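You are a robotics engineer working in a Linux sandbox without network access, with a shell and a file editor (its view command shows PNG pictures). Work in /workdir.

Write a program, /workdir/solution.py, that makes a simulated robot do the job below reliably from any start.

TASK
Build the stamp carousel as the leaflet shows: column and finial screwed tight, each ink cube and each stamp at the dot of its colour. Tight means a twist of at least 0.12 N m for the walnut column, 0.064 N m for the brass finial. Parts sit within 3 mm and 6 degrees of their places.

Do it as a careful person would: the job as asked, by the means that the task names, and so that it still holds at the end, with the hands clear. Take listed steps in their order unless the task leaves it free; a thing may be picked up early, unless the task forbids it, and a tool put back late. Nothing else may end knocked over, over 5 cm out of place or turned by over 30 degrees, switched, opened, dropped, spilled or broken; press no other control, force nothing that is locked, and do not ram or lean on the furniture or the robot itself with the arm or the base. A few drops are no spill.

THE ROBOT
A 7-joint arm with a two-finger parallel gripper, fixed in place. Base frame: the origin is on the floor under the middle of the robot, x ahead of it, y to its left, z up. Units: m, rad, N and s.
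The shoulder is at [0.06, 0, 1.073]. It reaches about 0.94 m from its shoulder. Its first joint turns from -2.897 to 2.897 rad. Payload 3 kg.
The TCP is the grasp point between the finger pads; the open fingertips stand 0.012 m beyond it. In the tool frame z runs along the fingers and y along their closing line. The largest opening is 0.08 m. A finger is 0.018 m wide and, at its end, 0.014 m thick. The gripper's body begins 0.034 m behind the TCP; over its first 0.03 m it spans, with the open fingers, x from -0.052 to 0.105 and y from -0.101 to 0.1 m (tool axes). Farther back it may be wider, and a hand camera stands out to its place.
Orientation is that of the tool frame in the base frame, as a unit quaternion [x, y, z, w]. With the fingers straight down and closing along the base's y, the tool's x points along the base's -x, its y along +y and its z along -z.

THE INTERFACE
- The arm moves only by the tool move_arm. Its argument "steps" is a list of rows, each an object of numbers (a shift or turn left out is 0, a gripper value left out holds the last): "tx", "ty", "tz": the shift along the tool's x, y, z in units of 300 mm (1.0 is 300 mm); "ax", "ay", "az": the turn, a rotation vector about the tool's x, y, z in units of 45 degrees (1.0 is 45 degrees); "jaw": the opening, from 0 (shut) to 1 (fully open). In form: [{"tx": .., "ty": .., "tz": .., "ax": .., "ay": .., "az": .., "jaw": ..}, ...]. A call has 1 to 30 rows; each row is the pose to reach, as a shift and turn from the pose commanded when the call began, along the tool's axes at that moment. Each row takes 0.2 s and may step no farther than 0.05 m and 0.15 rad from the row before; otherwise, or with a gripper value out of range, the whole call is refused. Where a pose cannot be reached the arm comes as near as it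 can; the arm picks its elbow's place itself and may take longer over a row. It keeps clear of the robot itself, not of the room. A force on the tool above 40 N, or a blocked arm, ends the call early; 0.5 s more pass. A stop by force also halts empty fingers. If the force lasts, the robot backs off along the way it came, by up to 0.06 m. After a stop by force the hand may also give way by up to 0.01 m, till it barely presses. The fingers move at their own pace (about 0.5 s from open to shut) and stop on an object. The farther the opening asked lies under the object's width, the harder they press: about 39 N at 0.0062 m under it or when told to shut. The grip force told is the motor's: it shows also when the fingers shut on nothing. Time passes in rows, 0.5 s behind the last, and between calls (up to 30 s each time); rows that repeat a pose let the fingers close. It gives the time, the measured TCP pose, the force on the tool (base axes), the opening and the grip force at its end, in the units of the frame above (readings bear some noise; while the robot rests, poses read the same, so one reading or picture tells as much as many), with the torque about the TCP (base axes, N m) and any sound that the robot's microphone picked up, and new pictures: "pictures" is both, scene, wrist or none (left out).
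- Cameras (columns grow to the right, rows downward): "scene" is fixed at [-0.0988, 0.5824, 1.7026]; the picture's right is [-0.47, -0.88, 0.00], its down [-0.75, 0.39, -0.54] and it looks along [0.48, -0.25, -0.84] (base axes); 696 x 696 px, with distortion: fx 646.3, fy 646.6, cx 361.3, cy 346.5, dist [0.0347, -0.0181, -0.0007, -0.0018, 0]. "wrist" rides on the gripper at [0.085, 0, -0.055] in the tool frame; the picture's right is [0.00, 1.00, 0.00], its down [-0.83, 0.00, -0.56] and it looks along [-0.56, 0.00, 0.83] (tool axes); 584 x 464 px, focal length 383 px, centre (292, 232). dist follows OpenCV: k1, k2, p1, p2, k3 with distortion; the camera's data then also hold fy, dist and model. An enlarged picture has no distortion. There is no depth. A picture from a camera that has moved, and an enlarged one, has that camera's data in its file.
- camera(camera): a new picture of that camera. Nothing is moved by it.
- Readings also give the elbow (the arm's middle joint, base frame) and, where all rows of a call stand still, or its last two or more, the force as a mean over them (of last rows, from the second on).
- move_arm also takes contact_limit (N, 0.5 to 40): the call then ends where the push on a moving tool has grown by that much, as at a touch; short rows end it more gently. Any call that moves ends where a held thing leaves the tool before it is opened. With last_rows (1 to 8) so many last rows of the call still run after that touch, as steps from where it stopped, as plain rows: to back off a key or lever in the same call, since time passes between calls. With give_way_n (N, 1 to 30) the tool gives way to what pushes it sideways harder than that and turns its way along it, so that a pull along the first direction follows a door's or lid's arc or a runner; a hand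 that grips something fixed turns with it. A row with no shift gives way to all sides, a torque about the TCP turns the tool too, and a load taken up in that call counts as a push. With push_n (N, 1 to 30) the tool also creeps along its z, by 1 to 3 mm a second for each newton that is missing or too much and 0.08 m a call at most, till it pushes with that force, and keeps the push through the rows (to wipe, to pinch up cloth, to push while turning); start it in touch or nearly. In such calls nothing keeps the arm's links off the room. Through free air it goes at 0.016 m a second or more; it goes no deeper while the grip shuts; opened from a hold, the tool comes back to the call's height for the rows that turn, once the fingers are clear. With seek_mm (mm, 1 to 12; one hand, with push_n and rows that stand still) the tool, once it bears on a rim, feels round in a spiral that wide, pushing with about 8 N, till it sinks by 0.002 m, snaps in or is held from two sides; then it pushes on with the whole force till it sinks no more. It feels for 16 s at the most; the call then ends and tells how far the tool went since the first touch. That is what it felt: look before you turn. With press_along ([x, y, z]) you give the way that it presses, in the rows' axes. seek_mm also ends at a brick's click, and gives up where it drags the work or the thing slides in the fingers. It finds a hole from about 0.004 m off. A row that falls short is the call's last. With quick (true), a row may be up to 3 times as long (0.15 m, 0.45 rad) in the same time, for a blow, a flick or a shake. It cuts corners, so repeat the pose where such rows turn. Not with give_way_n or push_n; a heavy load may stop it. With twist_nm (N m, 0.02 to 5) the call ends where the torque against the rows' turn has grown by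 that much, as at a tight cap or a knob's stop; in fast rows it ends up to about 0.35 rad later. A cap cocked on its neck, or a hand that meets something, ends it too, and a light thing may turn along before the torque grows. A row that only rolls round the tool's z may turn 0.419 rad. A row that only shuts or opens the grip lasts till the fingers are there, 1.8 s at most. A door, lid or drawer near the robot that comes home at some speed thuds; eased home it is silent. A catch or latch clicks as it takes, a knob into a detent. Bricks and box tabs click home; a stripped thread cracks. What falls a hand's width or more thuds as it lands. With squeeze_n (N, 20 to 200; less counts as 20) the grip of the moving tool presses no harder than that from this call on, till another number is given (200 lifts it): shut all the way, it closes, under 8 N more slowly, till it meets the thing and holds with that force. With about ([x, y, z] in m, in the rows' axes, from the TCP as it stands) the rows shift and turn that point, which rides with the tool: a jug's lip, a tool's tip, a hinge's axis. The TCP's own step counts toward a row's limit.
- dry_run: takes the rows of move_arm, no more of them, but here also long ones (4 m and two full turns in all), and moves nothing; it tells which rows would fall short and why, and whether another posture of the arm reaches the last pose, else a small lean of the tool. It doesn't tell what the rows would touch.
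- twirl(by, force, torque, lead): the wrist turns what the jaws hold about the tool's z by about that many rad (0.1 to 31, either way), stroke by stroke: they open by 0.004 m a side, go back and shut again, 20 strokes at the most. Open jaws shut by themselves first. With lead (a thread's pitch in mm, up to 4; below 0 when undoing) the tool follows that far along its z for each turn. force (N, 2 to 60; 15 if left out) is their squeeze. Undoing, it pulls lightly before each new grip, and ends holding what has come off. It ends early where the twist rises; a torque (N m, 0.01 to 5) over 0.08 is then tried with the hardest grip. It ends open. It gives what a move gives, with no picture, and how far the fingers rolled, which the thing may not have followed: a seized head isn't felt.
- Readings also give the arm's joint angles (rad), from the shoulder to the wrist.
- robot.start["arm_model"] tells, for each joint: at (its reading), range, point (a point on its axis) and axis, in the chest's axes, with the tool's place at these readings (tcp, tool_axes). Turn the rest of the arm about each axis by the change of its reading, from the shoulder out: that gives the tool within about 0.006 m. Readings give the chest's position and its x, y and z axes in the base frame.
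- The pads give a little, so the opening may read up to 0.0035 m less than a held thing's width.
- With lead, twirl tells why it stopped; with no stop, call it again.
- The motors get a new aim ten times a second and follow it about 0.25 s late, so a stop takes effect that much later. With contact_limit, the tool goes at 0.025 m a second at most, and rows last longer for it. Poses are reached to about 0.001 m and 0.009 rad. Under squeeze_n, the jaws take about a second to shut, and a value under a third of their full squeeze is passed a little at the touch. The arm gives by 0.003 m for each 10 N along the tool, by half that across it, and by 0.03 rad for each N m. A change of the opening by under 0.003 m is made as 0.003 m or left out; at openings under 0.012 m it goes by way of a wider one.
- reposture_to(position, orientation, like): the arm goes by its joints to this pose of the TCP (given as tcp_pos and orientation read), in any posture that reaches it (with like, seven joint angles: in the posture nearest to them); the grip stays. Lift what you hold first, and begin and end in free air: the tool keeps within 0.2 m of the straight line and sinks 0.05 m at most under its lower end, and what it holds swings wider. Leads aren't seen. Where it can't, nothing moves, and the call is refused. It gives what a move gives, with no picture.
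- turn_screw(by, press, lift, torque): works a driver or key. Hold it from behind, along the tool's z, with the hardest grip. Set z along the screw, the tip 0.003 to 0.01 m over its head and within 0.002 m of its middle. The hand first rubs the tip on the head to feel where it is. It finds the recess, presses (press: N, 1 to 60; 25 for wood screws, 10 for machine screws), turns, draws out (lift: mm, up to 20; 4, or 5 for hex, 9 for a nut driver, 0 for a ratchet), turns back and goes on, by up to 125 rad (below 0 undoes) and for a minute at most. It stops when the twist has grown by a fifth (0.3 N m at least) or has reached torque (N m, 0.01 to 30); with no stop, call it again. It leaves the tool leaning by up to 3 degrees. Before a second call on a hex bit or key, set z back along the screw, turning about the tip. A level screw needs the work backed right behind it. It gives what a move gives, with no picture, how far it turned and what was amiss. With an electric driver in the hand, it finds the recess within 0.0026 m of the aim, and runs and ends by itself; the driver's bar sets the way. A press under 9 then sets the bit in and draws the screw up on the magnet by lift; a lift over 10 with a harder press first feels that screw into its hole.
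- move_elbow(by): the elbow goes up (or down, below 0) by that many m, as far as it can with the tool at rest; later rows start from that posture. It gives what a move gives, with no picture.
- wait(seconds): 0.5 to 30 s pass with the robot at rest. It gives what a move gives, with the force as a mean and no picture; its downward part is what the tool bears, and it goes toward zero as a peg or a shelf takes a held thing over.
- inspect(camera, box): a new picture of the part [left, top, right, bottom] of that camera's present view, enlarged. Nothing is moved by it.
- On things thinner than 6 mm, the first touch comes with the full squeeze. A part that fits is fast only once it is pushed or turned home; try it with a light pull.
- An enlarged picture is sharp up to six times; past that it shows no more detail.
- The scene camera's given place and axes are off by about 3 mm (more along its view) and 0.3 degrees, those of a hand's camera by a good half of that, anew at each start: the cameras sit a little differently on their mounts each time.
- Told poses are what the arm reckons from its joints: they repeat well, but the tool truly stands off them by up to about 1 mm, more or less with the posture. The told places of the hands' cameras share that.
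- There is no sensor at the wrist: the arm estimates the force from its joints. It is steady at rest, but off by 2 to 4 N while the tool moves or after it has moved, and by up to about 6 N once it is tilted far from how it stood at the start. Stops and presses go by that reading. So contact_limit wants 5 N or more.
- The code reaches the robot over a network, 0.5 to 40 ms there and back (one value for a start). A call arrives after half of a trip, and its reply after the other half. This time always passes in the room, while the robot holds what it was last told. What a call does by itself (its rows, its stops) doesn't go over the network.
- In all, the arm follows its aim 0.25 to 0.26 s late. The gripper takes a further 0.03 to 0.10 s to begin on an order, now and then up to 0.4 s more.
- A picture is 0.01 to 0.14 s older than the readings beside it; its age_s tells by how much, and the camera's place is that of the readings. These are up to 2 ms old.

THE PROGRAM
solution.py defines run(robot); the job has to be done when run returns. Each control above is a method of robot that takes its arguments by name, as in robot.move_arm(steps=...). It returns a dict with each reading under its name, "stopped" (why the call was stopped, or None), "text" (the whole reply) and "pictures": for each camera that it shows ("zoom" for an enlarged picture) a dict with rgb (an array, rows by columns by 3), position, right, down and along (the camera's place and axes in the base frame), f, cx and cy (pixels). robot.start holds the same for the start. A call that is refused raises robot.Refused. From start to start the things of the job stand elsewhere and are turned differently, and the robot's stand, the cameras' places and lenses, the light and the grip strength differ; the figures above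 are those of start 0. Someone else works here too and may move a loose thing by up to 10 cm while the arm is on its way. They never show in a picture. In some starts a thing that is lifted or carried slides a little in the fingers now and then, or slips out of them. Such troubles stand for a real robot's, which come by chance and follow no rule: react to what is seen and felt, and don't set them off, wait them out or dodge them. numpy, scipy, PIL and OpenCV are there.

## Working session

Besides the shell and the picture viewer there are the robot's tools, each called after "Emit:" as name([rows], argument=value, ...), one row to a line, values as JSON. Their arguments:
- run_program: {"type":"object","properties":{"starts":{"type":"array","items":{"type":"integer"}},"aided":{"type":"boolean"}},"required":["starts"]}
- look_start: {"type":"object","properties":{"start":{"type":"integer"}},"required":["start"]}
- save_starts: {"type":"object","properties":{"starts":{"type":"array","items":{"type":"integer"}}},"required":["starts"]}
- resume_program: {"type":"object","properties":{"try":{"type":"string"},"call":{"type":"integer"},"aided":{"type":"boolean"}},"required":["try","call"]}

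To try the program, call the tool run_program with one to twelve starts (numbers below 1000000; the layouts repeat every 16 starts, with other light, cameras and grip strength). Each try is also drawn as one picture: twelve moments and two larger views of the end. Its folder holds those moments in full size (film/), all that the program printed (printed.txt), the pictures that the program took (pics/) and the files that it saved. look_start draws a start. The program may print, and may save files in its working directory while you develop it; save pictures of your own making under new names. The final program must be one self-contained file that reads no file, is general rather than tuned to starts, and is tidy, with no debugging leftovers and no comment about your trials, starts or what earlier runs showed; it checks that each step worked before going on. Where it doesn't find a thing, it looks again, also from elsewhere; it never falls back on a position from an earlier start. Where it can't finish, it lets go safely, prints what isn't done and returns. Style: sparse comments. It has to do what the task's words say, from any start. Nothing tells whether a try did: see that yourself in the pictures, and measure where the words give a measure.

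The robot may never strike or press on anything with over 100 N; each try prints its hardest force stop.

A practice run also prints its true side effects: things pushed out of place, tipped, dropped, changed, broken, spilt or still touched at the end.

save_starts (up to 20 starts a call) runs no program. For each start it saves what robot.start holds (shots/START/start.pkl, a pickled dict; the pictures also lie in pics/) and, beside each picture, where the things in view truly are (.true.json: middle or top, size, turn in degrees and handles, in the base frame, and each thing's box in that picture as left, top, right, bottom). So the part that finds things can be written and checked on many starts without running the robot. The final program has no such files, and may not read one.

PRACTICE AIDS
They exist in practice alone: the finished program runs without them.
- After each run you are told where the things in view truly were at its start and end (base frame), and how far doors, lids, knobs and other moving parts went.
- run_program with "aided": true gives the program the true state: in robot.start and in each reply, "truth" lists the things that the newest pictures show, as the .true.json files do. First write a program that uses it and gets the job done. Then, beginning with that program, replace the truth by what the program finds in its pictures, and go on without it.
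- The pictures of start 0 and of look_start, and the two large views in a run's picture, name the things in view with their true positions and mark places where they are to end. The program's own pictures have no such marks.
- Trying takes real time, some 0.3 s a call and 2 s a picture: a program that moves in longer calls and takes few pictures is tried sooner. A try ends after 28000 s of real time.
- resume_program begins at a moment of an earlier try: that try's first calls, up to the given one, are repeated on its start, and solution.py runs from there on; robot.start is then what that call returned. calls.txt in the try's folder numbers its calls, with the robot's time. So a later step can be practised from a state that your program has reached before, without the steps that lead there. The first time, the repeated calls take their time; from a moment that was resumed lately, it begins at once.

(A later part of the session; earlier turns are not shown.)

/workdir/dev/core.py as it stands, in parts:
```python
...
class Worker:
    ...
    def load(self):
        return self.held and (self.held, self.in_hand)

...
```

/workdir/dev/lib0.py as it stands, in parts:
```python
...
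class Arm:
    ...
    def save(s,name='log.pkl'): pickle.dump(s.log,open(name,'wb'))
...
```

```bash
cd /workdir && sed -n 1400,1871p solution.py
```

```text
                found = part.pose and bench.remeasure(part, views) or bench.search(part, views)
                (self.lost.discard if found else self.lost.add)(part)

    def calibrate(self):
        """Learns how the camera sits on the hand, from pictures of the foot taken all round."""
        foot, views = self.bench.foot, []
        centre = foot.pose.p + Z * FOOT_TOP
        for yaw, slant in ((1.7, 0.6), (2.4, 0.2), (3.1, 0.6), (3.9, 0.9), (4.6, 0.6), (5.3, 0.2), (6.0, 0.6)):
            tools = (self.viewpoint(centre, self.arm.chain.bearing(centre) + yaw, [slant], distance)
                     for distance in (0.23, 0.28, 0.33))
            tool = next((tool for tool in tools if tool), None)
            if tool:
                self.travel(tool)
                views.append(self.look())
        others = self.bench.others(foot)
        pose = fit(foot.shape, foot.pose, views, others, LEVEL, reaches=(6, 5, 4, 3, 2, 1.2, 0.7),
                   mount_slack=MOUNT_SLACK)
        if len(views) < 3 or min(edge_match(foot.shape, pose, view, others)[0] for view in views) < 0.4:
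            self.wrist.correction = Pose(np.zeros(3))
            raise Trouble("the pictures of the foot disagree")
        foot.pose = pose

    def find(self, part):
        """Looks for a part from here, and then from farther and farther afield."""
        self.lost.add(part)
        looks = ((0.55, lambda: [self.look()]),
                 (0.35, lambda: self.sweep(WHOLE_BOARD)),
                 (0.3, lambda: self.sweep((-0.42, -0.14, 0.14, 0.42), 0.06, 0.9, 0.36)),
                 (0.3, lambda: self.sweep((-0.42, -0.14, 0.14, 0.42), -0.1, -0.9, 0.36)),
                 (0.22, lambda: self.sweep(WHOLE_BOARD, -0.1)),
                 (0.25, lambda: [self.overview()]))
        for least, look in looks:
            views = look()
            if views and self.bench.search(part, views, least):
                self.lost.discard(part)
                return
        raise Trouble(f"the {part.name} is nowhere to be seen")

    def look_twice(self, tool, take):
        """Pictures from another side, and then from the tool pose itself."""
        planner, views = self.planner, []
        sides = [tool.turned(tool.axis * angle, tool.p) for angle in np.outer((2.3, 1.7, 1.1, 0.6), (1, -1)).flat]
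        sides += [tool + (0.04 * Z + 0.07 * level(k * np.pi / 3)) for k in range(6)]
        side = next((pose for pose in sides if planner.can_stand(pose, self.arm.opening)), None)
        for pose in (side, tool) if side else (tool,):
            self.travel(pose)
            views.append(take())
        return views

    # ------------------------------------------------------------ handling things

    def choose_grasp(self, part, liking=None):
        """A grasp, and the rest to set the part down in; no rest, if it can be fitted from that grasp."""
        grasp = self.planner.straight_grasp(part, liking)
        return (grasp, None) if grasp else self.planner.removal(part)

    def fetch(self, part, just_move=False):
        """Takes the part by its proper grip, after standing it up or bringing it nearer if need be."""
        bench, moved = self.bench, []
        if self.held:
            raise Trouble(f"the {self.held.name} is still in the hand")
        for _ in range(12):
            if part in self.lost:
                self.find(part)
            grasp, rest = self.choose_grasp(part)
            self.arm.set_jaws(Arm.FULL_OPENING)
            before = part.middle
            lookout = grasp.hover if grasp else self.perch(before + Z * 0.08)
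            if not bench.remeasure(part, self.look_twice(lookout, lambda: self.look_at(part))):
                self.find(part)
                continue
            if norm(part.middle - before) > 8 * MM:
                continue
            grasp, rest = self.planner.removal(part) if just_move else self.choose_grasp(part, grasp)
            if not grasp:
                moved.append(self.make_room(part, moved))
                continue
            self.take(part, grasp)
            if rest is None:
                return
            self.put_aside(rest)
            if just_move:
                return
        raise Trouble(f"the {part.name} cannot be taken")

    def make_room(self, part, moved):
        """Moves one more neighbour out of the way, and returns it."""
        neighbours = [other for other in self.bench.loose()
                      if other not in (part, *moved) and norm(other.middle - part.middle) < other.shape.radius + 0.1]
        for other in sorted(neighbours, key=lambda other: norm(other.middle - part.middle)):
            if self.planner.removal(other)[0]:
                self.fetch(other, just_move=True)
                return other
        self.lost.add(part)
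        raise Trouble(f"the hand cannot get at the {part.name}")

    def take(self, part, grasp):
        self.close_on(part, grasp)
        self.unhook()
        self.check(self.arm.move(self.arm.pose + Z * 22 * MM, shift=8 * MM))

    def close_on(self, part, grasp):
        arm = self.arm
        arm.set_jaws(grasp.opening)
        self.travel(grasp.hover, grasp.tool)
        if not arm.creep(grasp.tool, limit=8, shift=5 * MM):
            self.check(arm.settle(grasp.tool))
        elif norm(arm.pose.p - grasp.tool.p) < 3 * MM:
            self.check(arm.move(arm.pose + Z * 2 * MM))
        else:
            raise Trouble(f"the fingers met something on their way to the {part.name}")
        miss = arm.pose.inverse() @ grasp.tool  # the closing fingers undo it across the pads
        in_hand = Pose(miss.p * (X + Z), turn(turn_vector(miss.R) * Y)) @ grasp.hand.inverse()
        arm.set_jaws(0)
        if not -4.5 * MM < arm.opening - grasp.width < 1.5 * MM:
            self.lost.add(part)
            raise Trouble(f"the fingers did not close on the {part.name}")
        self.held, self.grasp, self.in_hand = part, grasp, in_hand
        part.placed = False

    def unhook(self):
        """Draws the load out of the wheel, if it is in a notch."""
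        arm, bench, part = self.arm, self.bench, self.held
        part.pose = arm.pose @ self.in_hand
        if bench.hangs(part):
            self.check(arm.creep(arm.pose + Z * (bench.home(part).p[2] + STAMP_LIFT - part.pose.p[2])))
            self.check(arm.creep(arm.pose + unit((part.pose.p - bench.wheel.pose.p) * [1, 1, 0]) * 0.045))

    def measure_load(self):
        """Finds how the part sits in the fingers now: it may have slid down, spun or even pivoted."""
        part, tool = self.held, self.arm.pose
        part.pose = tool @ self.in_hand
        view = self.look_at(part)
        grip, jaw_axis = tool @ Pose(Z * GRIP_DEPTH), tool.R[:, 1]
        down = unit(jaw_axis * jaw_axis[2] - Z)

        def fits_from(slides, turns, slack, doubt):
            for slide, vector in itertools.product(slides, turns):
                pose = (part.pose + down * slide * MM).turned(vector, grip.p)
                pose = fit(part.shape, pose, [view], [], slack, grip, reaches=(2, 1.2, 0.7, 0.5))
                yield edge_match(part.shape, pose, view, [])[0] - doubt - 0.004 * abs(slide), pose

        spins = np.arange(-5, 6) * 0.05 if part is self.bench.wheel else [0]
        fits = list(fits_from((0, 3, 6, 9, -3), np.outer(spins, tool.axis), SLIDING, 0))
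        if max(score for score, _ in fits) < 0.65:
            fits += fits_from((0, 4, 8), np.outer(np.arange(-5, 6) * 0.08, jaw_axis), PIVOTING, 0.1)
        score, pose = max(fits, key=lambda entry: entry[0])
        if score < 0.3:
            raise Trouble(f"the {part.name} is not as expected in the fingers")
        part.pose, self.in_hand = pose, tool.inverse() @ pose

    def carrying(self, point, yaw):
        """The tool pose, of that yaw, at which the load stands upright on the point."""
        R = tool_down(yaw)
        R = turn(swing(R @ self.in_hand.axis, Z)) @ R
        return Pose(point - R @ self.in_hand.p, R)

    def lower(self, tool, force=6):
        """Goes down to the tool pose till the load touches; tells how far above that pose it did."""
        touched = self.arm.creep(tool + -Z * 9 * MM, force)
        self.check(None if touched else f"nothing bears the {self.held.name} where it should")
        return self.arm.pose.p[2] - tool.p[2]

    def release(self):
        part, self.held = self.held, None
        part.pose = self.arm.pose @ self.in_hand
        self.arm.set_jaws(self.grasp.opening)

    def withdraw(self, distance=HOVER):
        self.check(self.arm.move(self.arm.pose + -distance * self.arm.pose.axis, shift=0.02))

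    def place_to_put(self, rest, spots):
        """A tool pose at which to let the load go, if possible one that the arm can get to as it is."""
        tools, best = self.planner.set_downs(self.held, self.in_hand.inverse(), rest, self.grasp.opening, spots), None
        for tool in itertools.islice(tools, 10):
            if self.planner.route(tool + Z * 20 * MM, self.load, 1.7, tool):
                return tool
            best = best or tool
        if not best:
            raise Trouble(f"there is no place to put the {self.held.name}")
        return best

    def put_aside(self, rest):
        part = self.held
        part.pose = self.arm.pose @ self.in_hand
        spots = self.planner.free_spots(part)
        tool = self.place_to_put(rest, spots)
        self.travel(tool + Z * 20 * MM, tool)
        with contextlib.suppress(Trouble):
            self.measure_load()
            tool = self.place_to_put(rest, sorted(spots, key=lambda spot: norm(spot - part.middle)))
        if not self.arm.pose.is_near(tool + Z * 20 * MM, 15 * MM, 0.2):
            self.travel(tool + Z * 20 * MM, tool)
        self.check(self.arm.move(tool + Z * 12 * MM, shift=0.01))
        self.lower(tool)
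        self.release()
        self.withdraw()
        yaw = heading(part.pose.axis) if rest == ON_SIDE else part.pose.yaw
        part.pose = part.resting(rest, yaw, self.bench.ground(part.middle))


# ---------------------------------------------------------------- the job

THREADS = {  # pitch in mm, twist to tighten with, height of the TCP on the part while tightening
    "column": (1.25, 0.2, 97 * MM), "finial": (1.0, 0.12, 15 * MM)}
THREAD_LENGTH = 5.5 * MM
NOTCH_STOPS = np.array([(-1.5, -1, -2.2), (0, 1, 2.2)]) * MM  # a notch lets its stamp stray only outward
STRAY_LIMIT = 1.4 * MM
PROBES = sorted(block(range(-2, 3), range(-2, 3), [0]) * MM, key=lambda p: np.hypot(p[0] - 0.1 * MM, 1.3 * p[1]))[:19]


class Job(Worker):
    def miss(self, part):
        """How far the part is from its home; for a stamp, x runs outward along the notch."""
        return self.bench.home(part).local(part.middle) - part.shape.middle

    def is_home(self, part, leeway=1):
        if part in self.lost:
            return False
        home, miss = self.bench.home(part), self.miss(part)
        if part.kind == "stamp":
            miss -= miss.clip(*NOTCH_STOPS)
        twist = wrap(part.pose.yaw - home.yaw, np.pi / 2) if part.kind == "cube" else 0
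        return max(norm(miss[:2]), abs(miss[2])) < 2.3 * MM * leeway and max(part.pose.tilt, abs(twist)) < 0.08 * leeway

    def confirm(self, *parts):
        """Looks from two sides which of the parts are at home; tells whether all are."""
        bench = self.bench
        middle = np.mean([bench.home(part).place(part.shape.middle) for part in parts], axis=0)
        height = parts[0].shape.middle[2] + (0.08 if len(parts) == 1 else 0.13)
        views = self.look_twice(self.perch(middle + Z * height), self.look)
        if bench.wheel.placed and not bench.remeasure(bench.wheel, views):
            raise Trouble("the wheel is not where it was")
        for part in parts:
            part.placed = False
            if not bench.remeasure(part, views):
                self.lost.add(part)
            elif self.is_home(part, leeway=1 if len(parts) == 1 else 1.3):
                stray = self.miss(part)[0] if part.kind == "stamp" else 0
                part.pose = Pose(bench.home(part).place(X * stray), turn(Z * part.pose.yaw))
                part.placed = True
        return all(part.placed for part in parts)

    def fitting_yaw(self, part, liking=None):
        """A yaw of the tool at which it can take the load home."""
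        home, planner = self.bench.home(part), self.planner
        twist = -heading(tool_down(0) @ self.in_hand.R[:, 0])
        if part.kind == "cube":
            yaws = sorted(home.yaw + twist + np.arange(4) * np.pi / 2,
                          key=lambda yaw: planner.awkwardness(self.carrying(home.p, yaw)))
        elif part.kind == "stamp":
            yaws = home.yaw + np.array([0, 0.35, -0.35, 0.7, -0.7, np.pi])
        elif part.kind == "wheel":
            yaws = home.yaw + twist + np.array([0, 0.3, -0.3, 0.6, -0.6, 0.9, -0.9])
        else:
            yaws = self.arm.chain.bearing(home.p) + HANDY_YAW + np.array([0.7, 0, 1.4, -0.7])
        if liking is not None:
            yaws = sorted(yaws, key=lambda yaw: abs(wrap(yaw - liking)) > 0.15)
        close = self.bench.fitted() + [stamp for stamp in self.bench.loose() if self.bench.hangs(stamp)]
        for margin, yaw in itertools.product((8 * MM, 3 * MM), yaws):
            tool = self.carrying(home.p, yaw)
            if planner.can_work(tool, Z * HOVER, self.grasp.opening, margin, close, self.load):
                return yaw
        raise Trouble(f"the hand cannot get to the place of the {part.name}")

    def approach(self, part, offset):
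        """Brings the load near its place and looks at both; returns the tool's yaw for fitting it."""
        bench, yaw = self.bench, self.fitting_yaw(part)
        for _ in range(3):
            before, liking = bench.home(part).p, yaw
            self.travel(self.carrying(before + offset, yaw), self.carrying(before, yaw))
            self.measure_load()
            if angle_between(self.in_hand.axis, -Z) > 0.15:
                raise Trouble(f"the {part.name} has turned in the fingers")
            if part is not bench.wheel:
                base, views = bench.top_base, [self.look()]
                if not (bench.remeasure(base, views) or bench.search(base, views)):
                    raise Trouble(f"the {base.name} is not where it was")
            yaw = self.fitting_yaw(part, liking)
            if norm(bench.home(part).p - before) < 8 * MM and abs(wrap(yaw - liking)) < 0.2:
                return yaw
        raise Trouble(f"the {part.name} does not keep still")

    def insert(self, part, yaw, seat, rim, force=6, is_in=lambda: True):
        """Lowers the load past a rim to a seat (heights over its home); where it is caught, tries a little aside."""
        arm = self.arm
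        for shift in PROBES:
            tool = self.carrying(self.bench.home(part).p + tool_down(yaw) @ shift + Z * seat, yaw)
            above = tool + Z * (rim - seat + 4 * MM)
            self.check(arm.move(above, shift=0.01))
            self.check(arm.settle(above))
            if self.lower(tool, force=force) < 2 * MM and is_in():
                return
            self.check(arm.move(above, shift=0.01))
            self.measure_load()
        raise Trouble(f"the {part.name} does not go in")

    def seat_cube(self, cube):
        yaw = self.approach(cube, Z * 45 * MM)
        self.insert(cube, yaw, 0, FOOT_TOP - RECESS_FLOOR)

    def mount_wheel(self, wheel):
        rim = COLUMN_TOP - COLUMN_SHOULDER
        yaw = self.approach(wheel, Z * (rim + 20 * MM))
        self.insert(wheel, yaw, 0, rim, force=10)

    def catch_thread(self):
        """Gives the load a first part of a turn; tells whether it then withstands a light pull."""
        arm, part = self.arm, self.held
        pose, lead = arm.pose, THREADS[part.kind][0] * MM / (2 * np.pi)
        axis = pose.place(self.in_hand.p)
        self.check(arm.follow([pose.turned(-Z * a, axis) + -Z * a * lead for a in np.arange(1, 17) * 0.125]))
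        turned = arm.pose
        if not arm.creep(turned + Z * 6 * MM, shift=1 * MM):
            return False
        self.check(arm.move(turned))
        return True

    def start_thread(self, part):
        yaw = self.approach(part, Z * 40 * MM)
        self.insert(part, yaw, THREAD_LENGTH, 12 * MM, force=8, is_in=self.catch_thread)

    def tighten(self, part):
        arm = self.arm
        lead, torque, grip_height = THREADS[part.kind]
        home = self.bench.home(part).p
        height, firm = np.clip(part.pose.p[2] - home[2], 0, THREAD_LENGTH), 0
        for _ in range(12):
            tool = Pose(home + Z * (height + grip_height), tool_down(arm.chain.bearing(home) + HANDY_YAW + 1))
            arm.set_jaws(42 * MM)
            self.travel(tool)
            self.check(arm.settle(tool))
            rolled, tight = arm.twirl(10, lead, torque)
            height = max(height - rolled / (2 * np.pi) * lead * MM, 0)
            firm = firm + 1 if tight else 0
            if firm >= 2 and rolled < 0.4:
                arm.set_jaws(42 * MM)
                part.pose = Pose(home)
                return
        raise Trouble(f"the {part.name} does not get tight")

    def hang_stamp(self, stamp):
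        arm = self.arm
        entry = self.bench.home(stamp).R[:, 0] * 44 * MM + Z * STAMP_LIFT
        for _ in range(3):
            yaw = self.approach(stamp, entry)
            tool = self.carrying(self.bench.home(stamp).p, yaw)
            self.check(arm.move(tool + entry, shift=0.015))
            self.check(arm.settle(tool + entry))
            if not arm.creep(tool + Z * STAMP_LIFT, shift=4 * MM):
                self.check(arm.settle(tool + Z * STAMP_LIFT))
                self.lower(tool, force=5)
                return
            self.check()
            self.check(arm.move(tool + entry, shift=0.01))
        raise Trouble(f"the {stamp.name} does not go into its notch")

    def ease_home(self, stamp):
        """Shifts a hanging stamp along its notch, without lifting it out."""
        arm, bench = self.arm, self.bench
        self.travel(self.planner.grasp_in_notch(stamp).hover)
        if not bench.remeasure(bench.wheel, [self.look()]):
            raise Trouble("the wheel is not where it was")
        self.close_on(stamp, self.planner.grasp_in_notch(stamp))
        stamp.pose = arm.pose @ self.in_hand
        self.check(arm.settle(arm.pose + bench.home(stamp).R @ [-self.miss(stamp)[0], 0, 0.5 * MM]))
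        self.leave(stamp)

    def leave(self, part):
        """Lets go of the part, and makes sure that it is at home."""
        if self.held:
            self.release()
        self.withdraw()
        if not self.confirm(part):
            raise Trouble(f"the {part.name} is not in its place")

    def install(self, part):
        if self.bench.top_base in self.lost:
            self.find(self.bench.top_base)
        if part.kind in THREADS:
            if not self.is_home(part, leeway=3):
                self.fetch(part)
                self.start_thread(part)
                self.release()
            self.tighten(part)
        elif self.is_home(part, leeway=3) and self.confirm(part):
            return
        else:
            self.fetch(part)
            {"cube": self.seat_cube, "wheel": self.mount_wheel, "stamp": self.hang_stamp}[part.kind](part)
        self.leave(part)

    def is_on_thread(self):
        if not self.held or self.held.kind not in THREADS:
            return False
        return norm(self.arm.pose.place(self.in_hand.p) - self.bench.home(self.held).p) < THREAD_LENGTH + 2 * MM

    def free_hand(self):
        """Sets down what is held, and rises."""
        arm = self.arm
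        if self.is_on_thread():
            self.release()
        for rest in (UPRIGHT, ON_SIDE, UPSIDE_DOWN):
            with contextlib.suppress(Trouble, self.robot.Refused):
                self.check()
                if self.held:
                    self.unhook()
                    self.put_aside(rest)
        if self.held:
            spot = self.planner.free_spots(self.held)[0]
            self.travel(Pose(spot + Z * 0.15, tool_down(arm.chain.bearing(spot) + HANDY_YAW)))
            arm.creep(arm.pose + -Z * 0.15, shift=5 * MM)
            self.lost.add(self.held)
            self.release()
        arm.set_jaws(arm.opening + JAW_ROOM)
        arm.move(arm.pose + -0.05 * arm.pose.axis, shift=0.015)
        arm.set_jaws(Arm.FULL_OPENING)

    def attempt(self, step, *arguments, tries=6):
        """Runs a step till it works; after each mishap the hand is freed and the bench is looked over."""
        self.planner.barred = []
        for n in range(tries):
            try:
                if n and self.bench.foot.placed:
                    self.free_hand()
                    self.take_stock()
                step(*arguments)
                return True
            except (Trouble, self.robot.Refused) as trouble:
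                print(f"Mishap: {trouble}")
        with contextlib.suppress(Trouble, self.robot.Refused):
            self.free_hand()
        return False

    def complete(self, parts):
        """Installs a group of parts, and makes sure that none was disturbed by the later ones."""
        for again in range(3):
            if again:
                self.attempt(self.confirm, *parts, tries=2)
            missing = [part for part in parts if not part.placed]
            if not all([self.attempt(self.install, part) for part in missing]):
                return False
            if len(parts) == 1 or not missing:
                break
        return True

    def true_up(self, stamps):
        """Stamps can creep along their notches while the half-loaded wheel rocks."""
        for _ in range(3):
            strays = [stamp for stamp in stamps if stamp.placed and abs(self.miss(stamp)[0]) > STRAY_LIMIT]
            if not strays:
                return
            for stamp in strays:
                self.attempt(self.ease_home, stamp, tries=1)
            self.attempt(self.confirm, *stamps, tries=2)
            self.complete(stamps)

    def build(self):
        """Returns the parts that are not in their places."""
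        bench = self.bench
        if self.attempt(self.survey):
            self.complete(bench.cubes)
            if all(self.complete([part]) for part in (bench.column, bench.wheel, bench.finial)):
                self.complete(bench.stamps)
                self.true_up(bench.stamps)
            self.attempt(self.sweep, [0], tries=2)
        return [part.name for part in bench.parts[1:] if not part.placed]


def run(robot):
    missing = Job(robot).build()
    print("Not in place: " + ", ".join(missing) if missing else "The carousel is built.")
```

```bash
cd /workdir && head -c 1500 runs/029_start48072/calls.txt; echo; wc runs/029_start48072/calls.txt; ls runs/029_start48072/pics | head -60; ls runs/029_start48072/film
```

```text
1 1.0 s move_arm
2 1.0 s inspect
3 1.1 s inspect
4 1.7 s dry_run
5 5.4 s move_arm
6 6.7 s move_arm
7 6.7 s camera
8 6.8 s dry_run
9 9.3 s move_arm
10 9.3 s camera
11 9.4 s dry_run
12 11.9 s move_arm
13 11.9 s camera
14 15.7 s inspect
15 24.6 s dry_run
16 28.8 s move_arm
17 30.3 s move_arm
18 30.3 s camera
19 30.4 s dry_run
20 31.1 s move_arm
21 34.2 s move_arm
22 34.2 s camera
23 34.3 s dry_run
24 36.8 s move_arm
25 38.1 s move_arm
26 38.2 s camera
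27 38.2 s dry_run
28 40.8 s move_arm
29 42.1 s move_arm
30 42.1 s camera
31 42.2 s dry_run
32 42.9 s move_arm
33 45.8 s move_arm
34 45.8 s camera
35 45.9 s dry_run
36 46.6 s move_arm
37 49.7 s move_arm
38 49.7 s camera
39 49.8 s dry_run
40 52.5 s move_arm
41 53.8 s move_arm
42 53.8 s camera
43 54.9 s inspect
44 58.7 s move_arm
45 58.8 s dry_run
46 62.3 s move_arm
47 65.6 s move_arm
48 67.1 s move_arm
49 67.2 s inspect
50 67.2 s dry_run
51 70.2 s move_arm
52 72.9 s move_arm
53 72.9 s inspect
54 74.4 s move_arm
55 74.4 s dry_run
56 75.7 s move_arm
57 78.6 s move_arm
58 79.9 s move_arm
59 81.3 s move_arm
60 82.6 s move_arm
61 83.9 s move_arm
62 85.0 s move_arm
63 86.7 s move_arm
64 86.8 s dry_run
65 87.7 s move_arm
66 91.4 s move_arm
67 91.4 s inspect
68 92.0 s dry_run
69 92.0 s dry_run
70 94.9 s move_arm
71 96.4 s move_arm
72 96.4 s inspect
73 97.0 s dry_run
74 98.3 s move_arm
75 99.5 s move_arm
76 100.6 s move_arm
77 102.3 s move_arm
78 103.4 s move_arm
79 105.3 s move_arm
80 106.5 s move_arm
81 109.0 s move_arm
82 113.5 s reposture
  779  3116 16108 runs/029_start48072/calls.txt
000_scene.json
000_scene.png
000_wrist.json
000_wrist.png
002_zoom.json
002_zoom.png
003_zoom.json
003_zoom.png
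008_wrist.json
008_wrist.png
011_wrist.json
011_wrist.png
015_wrist.json
015_wrist.png
016_zoom.json
016_zoom.png
022_wrist.json
022_wrist.png
026_wrist.json
026_wrist.png
031_wrist.json
031_wrist.png
036_wrist.json
036_wrist.png
040_wrist.json
040_wrist.png
045_wrist.json
045_wrist.png
049_wrist.json
049_wrist.png
050_zoom.json
050_zoom.png
058_zoom.json
058_zoom.png
063_zoom.json
063_zoom.png
080_zoom.json
080_zoom.png
086_zoom.json
086_zoom.png
104_wrist.json
104_wrist.png
107_wrist.json
107_wrist.png
110_wrist.json
110_wrist.png
116_zoom.json
116_zoom.png
121_zoom.json
121_zoom.png
137_zoom.json
137_zoom.png
138_wrist.json
138_wrist.png
153_wrist.json
153_wrist.png
158_wrist.json
158_wrist.png
163_zoom.json
163_zoom.png
00_0s.png
01_42s.png
02_92s.png
03_136s.png
04_193s.png
05_271s.png
06_421s.png
07_637s.png
08_831s.png
09_972s.png
10_1199s.png
11_1369s.png
```

View /workdir/runs/029_start48072/film.png

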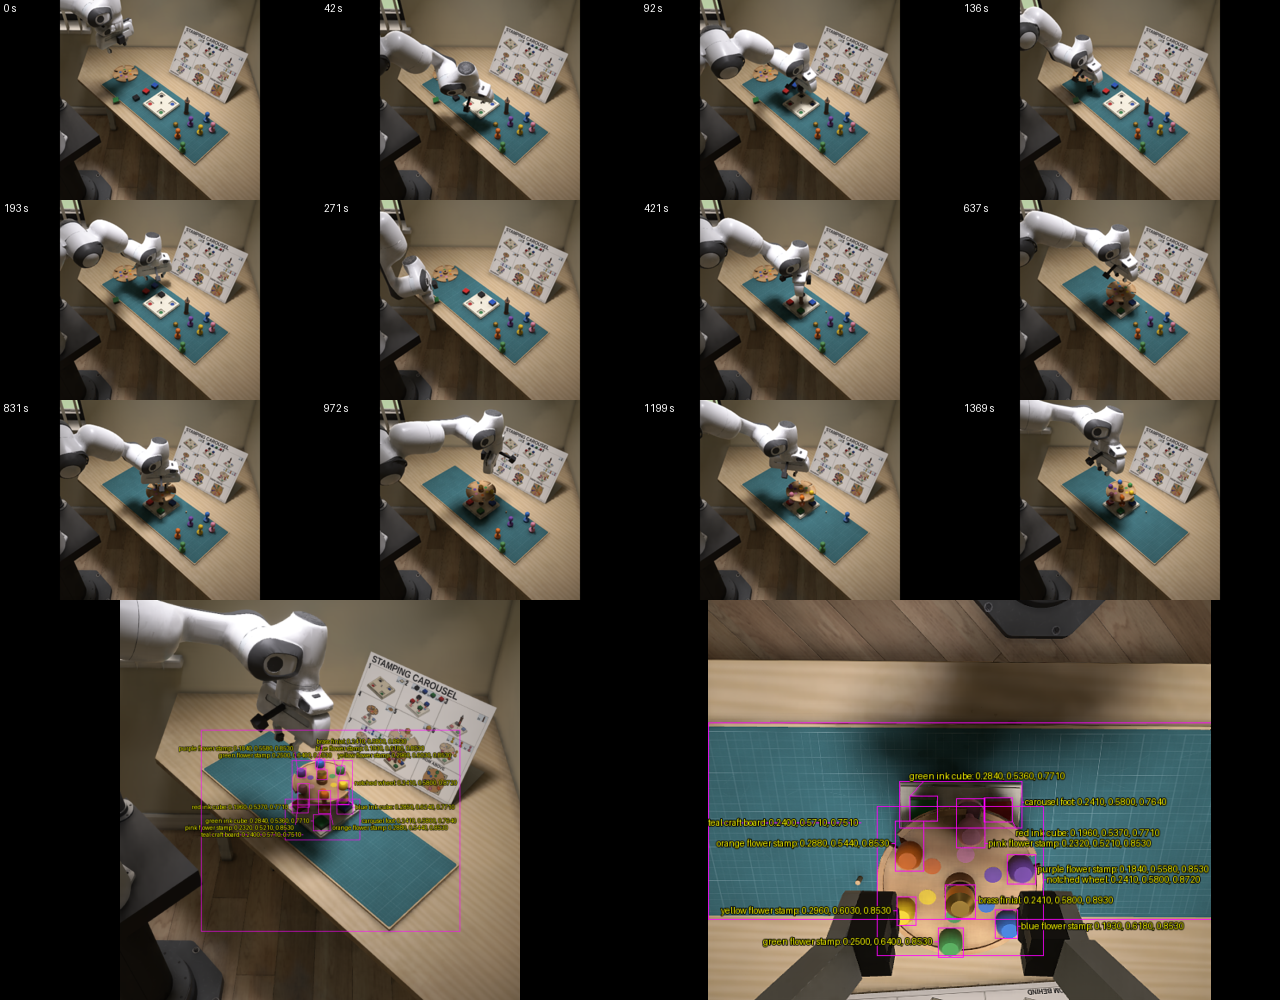

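```bash
cd /workdir && sed -n 54,135p runs/029_start48072/calls.txt | paste - - - ; python3 - <<'E'
from PIL import Image, ImageDraw
import json
d='runs/029_start48072/pics/'
names=['058_zoom','063_zoom','080_zoom','086_zoom','104_wrist','107_wrist','116_zoom','121_zoom']
W=Image.new('RGB',(4*480,2*390))
for i,n in enumerate(names):
    im=Image.open(d+n+'.png').convert('RGB'); im.thumbnail((480,390))
    ImageDraw.Draw(im).text((4,4),n,fill=(255,255,0))
    W.paste(im,((i%4)*480,(i//4)*390))
    j=json.load(open(d+n+'.json')); print(n,{k:j[k] for k in j if k in('position','along')})
W.save('/tmp/own_48072.png')
E
```

```text
54 74.4 s move_arm	55 74.4 s dry_run	56 75.7 s move_arm
57 78.6 s move_arm	58 79.9 s move_arm	59 81.3 s move_arm
60 82.6 s move_arm	61 83.9 s move_arm	62 85.0 s move_arm
63 86.7 s move_arm	64 86.8 s dry_run	65 87.7 s move_arm
66 91.4 s move_arm	67 91.4 s inspect	68 92.0 s dry_run
69 92.0 s dry_run	70 94.9 s move_arm	71 96.4 s move_arm
72 96.4 s inspect	73 97.0 s dry_run	74 98.3 s move_arm
75 99.5 s move_arm	76 100.6 s move_arm	77 102.3 s move_arm
78 103.4 s move_arm	79 105.3 s move_arm	80 106.5 s move_arm
81 109.0 s move_arm	82 113.5 s reposture_to	83 113.5 s dry_run
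84 114.2 s move_arm	85 116.0 s move_arm	86 116.0 s camera
87 116.1 s dry_run	88 118.6 s move_arm	89 118.6 s camera
90 118.7 s dry_run	91 121.2 s move_arm	92 121.2 s camera
93 128.4 s move_arm	94 128.5 s dry_run	95 131.8 s move_arm
96 133.3 s move_arm	97 133.3 s inspect	98 133.4 s dry_run
99 136.3 s move_arm	100 139.1 s move_arm	101 139.1 s inspect
102 140.4 s move_arm	103 140.5 s dry_run	104 141.8 s move_arm
105 144.9 s move_arm	106 146.2 s move_arm	107 147.5 s move_arm
108 148.8 s move_arm	109 150.2 s move_arm	110 151.3 s move_arm
111 153.0 s move_arm	112 153.0 s dry_run	113 154.0 s move_arm
114 156.9 s move_arm	115 156.9 s inspect	116 157.4 s camera
117 159.6 s move_arm	118 160.9 s move_arm	119 162.3 s move_arm
120 163.6 s move_arm	121 164.9 s move_arm	122 167.2 s move_arm
123 168.3 s move_arm	124 170.2 s move_arm	125 170.2 s dry_run
126 171.0 s move_arm	127 173.9 s move_arm	128 176.6 s move_arm
129 176.6 s camera	130 176.7 s dry_run	131 179.6 s move_arm
132 182.3 s move_arm	133 182.3 s camera	134 183.9 s move_arm
135 184.0 s dry_run		
058_zoom {'position': [0.0405, 0.4555, 0.8856], 'along': [0.4165, 0.3726, -0.8293]}
063_zoom {'position': [0.1883, 0.5006, 0.8858], 'along': [-0.5615, 0.074, -0.8242]}
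080_zoom {'position': [0.1956, 0.5399, 0.884], 'along': [-0.001, 0.5621, -0.8271]}
086_zoom {'position': [0.1125, 0.4783, 0.8118], 'along': [-0.7123, 0.4088, -0.5706]}
104_wrist {'position': [-0.0271, 0.4051, 1.1504], 'along': [0.0008, 0.3037, -0.9528]}
107_wrist {'position': [0.2436, 0.4039, 1.1501], 'along': [-0.0009, 0.2996, -0.9541]}
116_zoom {'position': [-0.0633, 0.5067, 0.8864], 'along': [0.5279, 0.1747, -0.8312]}
121_zoom {'position': [0.09, 0.4903, 0.8854], 'along': [-0.4896, 0.2884, -0.8229]}
```

View /tmp/own_48072.png

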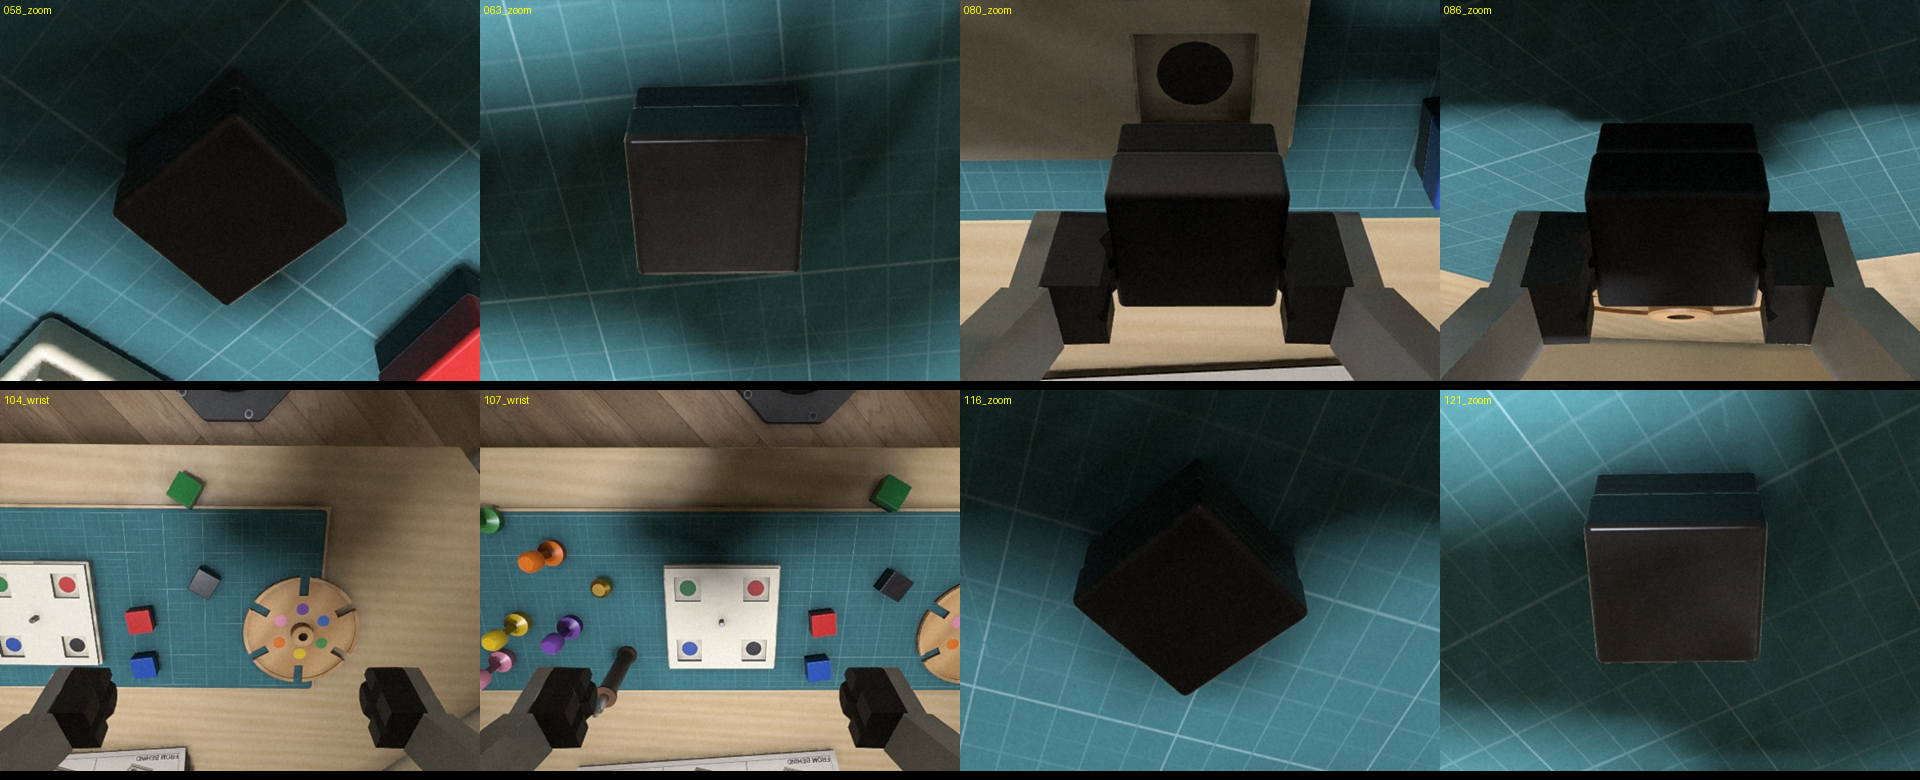

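```bash
cd /workdir && python3 - <<'E'
from PIL import Image, ImageDraw
import json, numpy as np
d='runs/029_start48072/pics/'
names=['080_zoom','086_zoom','137_zoom']
W=Image.new('RGB',(3*640,520))
for i,n in enumerate(names):
    im=Image.open(d+n+'.png').convert('RGB'); print(im.size)
    a=(np.array(im)/255.)**0.5
    im=Image.fromarray((a*255).astype('uint8')); im.thumbnail((640,520))
    ImageDraw.Draw(im).text((4,4),n,fill=(255,255,0))
    W.paste(im,(i*640,0))
    j=json.load(open(d+n+'.json')); print(n,j)
W.save('/tmp/own_48072b.png')
E
ls dev; cat dev/build.sh
```

```text
(584, 464)
080_zoom {'position': [0.1956, 0.5399, 0.884], 'right': [-1.0, 0.0071, 0.0061], 'down': [0.0093, 0.827, 0.562], 'along': [-0.001, 0.5621, -0.8271], 'f': 625.3, 'cx': 292.0, 'cy': 85.5, 'age_s': 0.048}
(584, 464)
086_zoom {'position': [0.1125, 0.4783, 0.8118], 'right': [-0.4996, -0.8663, 0.0028], 'down': [-0.4931, 0.2871, 0.8213], 'along': [-0.7123, 0.4088, -0.5706], 'f': 626.3, 'cx': 292.0, 'cy': 85.0, 'age_s': 0.048}
(584, 464)
137_zoom {'position': [0.1948, 0.5405, 0.8843], 'right': [-1.0, 0.0034, -0.0003], 'down': [0.0026, 0.8259, 0.5637], 'along': [0.0021, 0.5637, -0.826], 'f': 625.3, 'cx': 292.0, 'cy': 85.5, 'age_s': 0.054}
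a1.pk
a2.pk
all.png
b1.pk
b2.pk
build.sh
chk.py
cmp.py
colstat.py
core.py
d2.py
data.py
dbg.py
ed.py
final_v1.py
final_v2.py
k1.txt
k2.txt
kin.sh
leaf.png
leaf.py
lg
lib0.py
lib1.py
meas.py
meas2.py
meas3.py
mont.py
o1.txt
o2.txt
off.py
p1.prof
rp.py
src
src_v1
sum.sh
survey_tail.py
t.jpg
t.png
t1.jpg
t1.py
t1237.png
t1385.png
t2.jpg
t2.png
t3.png
t4.png
t5.png
t_ang.py
t_blk.py
t_close.py
t_col.py
t_dbg.py
t_err.py
t_err2.py
t_fin.py
t_kin.py
t_leaf.py
t_leaf2.py
t_pl.py
t_pl2.py
t_plan.py
t_rad.py
t_rad2.py
t_rad3.py
t_rad4.py
t_rad5.py
t_rad6.py
t_rem.py
t_survey.py
t_wh.py
t_x.py
tail.py
x_push.py
x_still.py
x_stray.py
#!/bin/bash
cd /workdir; cat dev/src/[a-z]_*.py > dev/core.py
if [ "$1" = final ]; then cp dev/core.py solution.py; else cat dev/core.py dev/tail.py $1 > solution.py; fi
```

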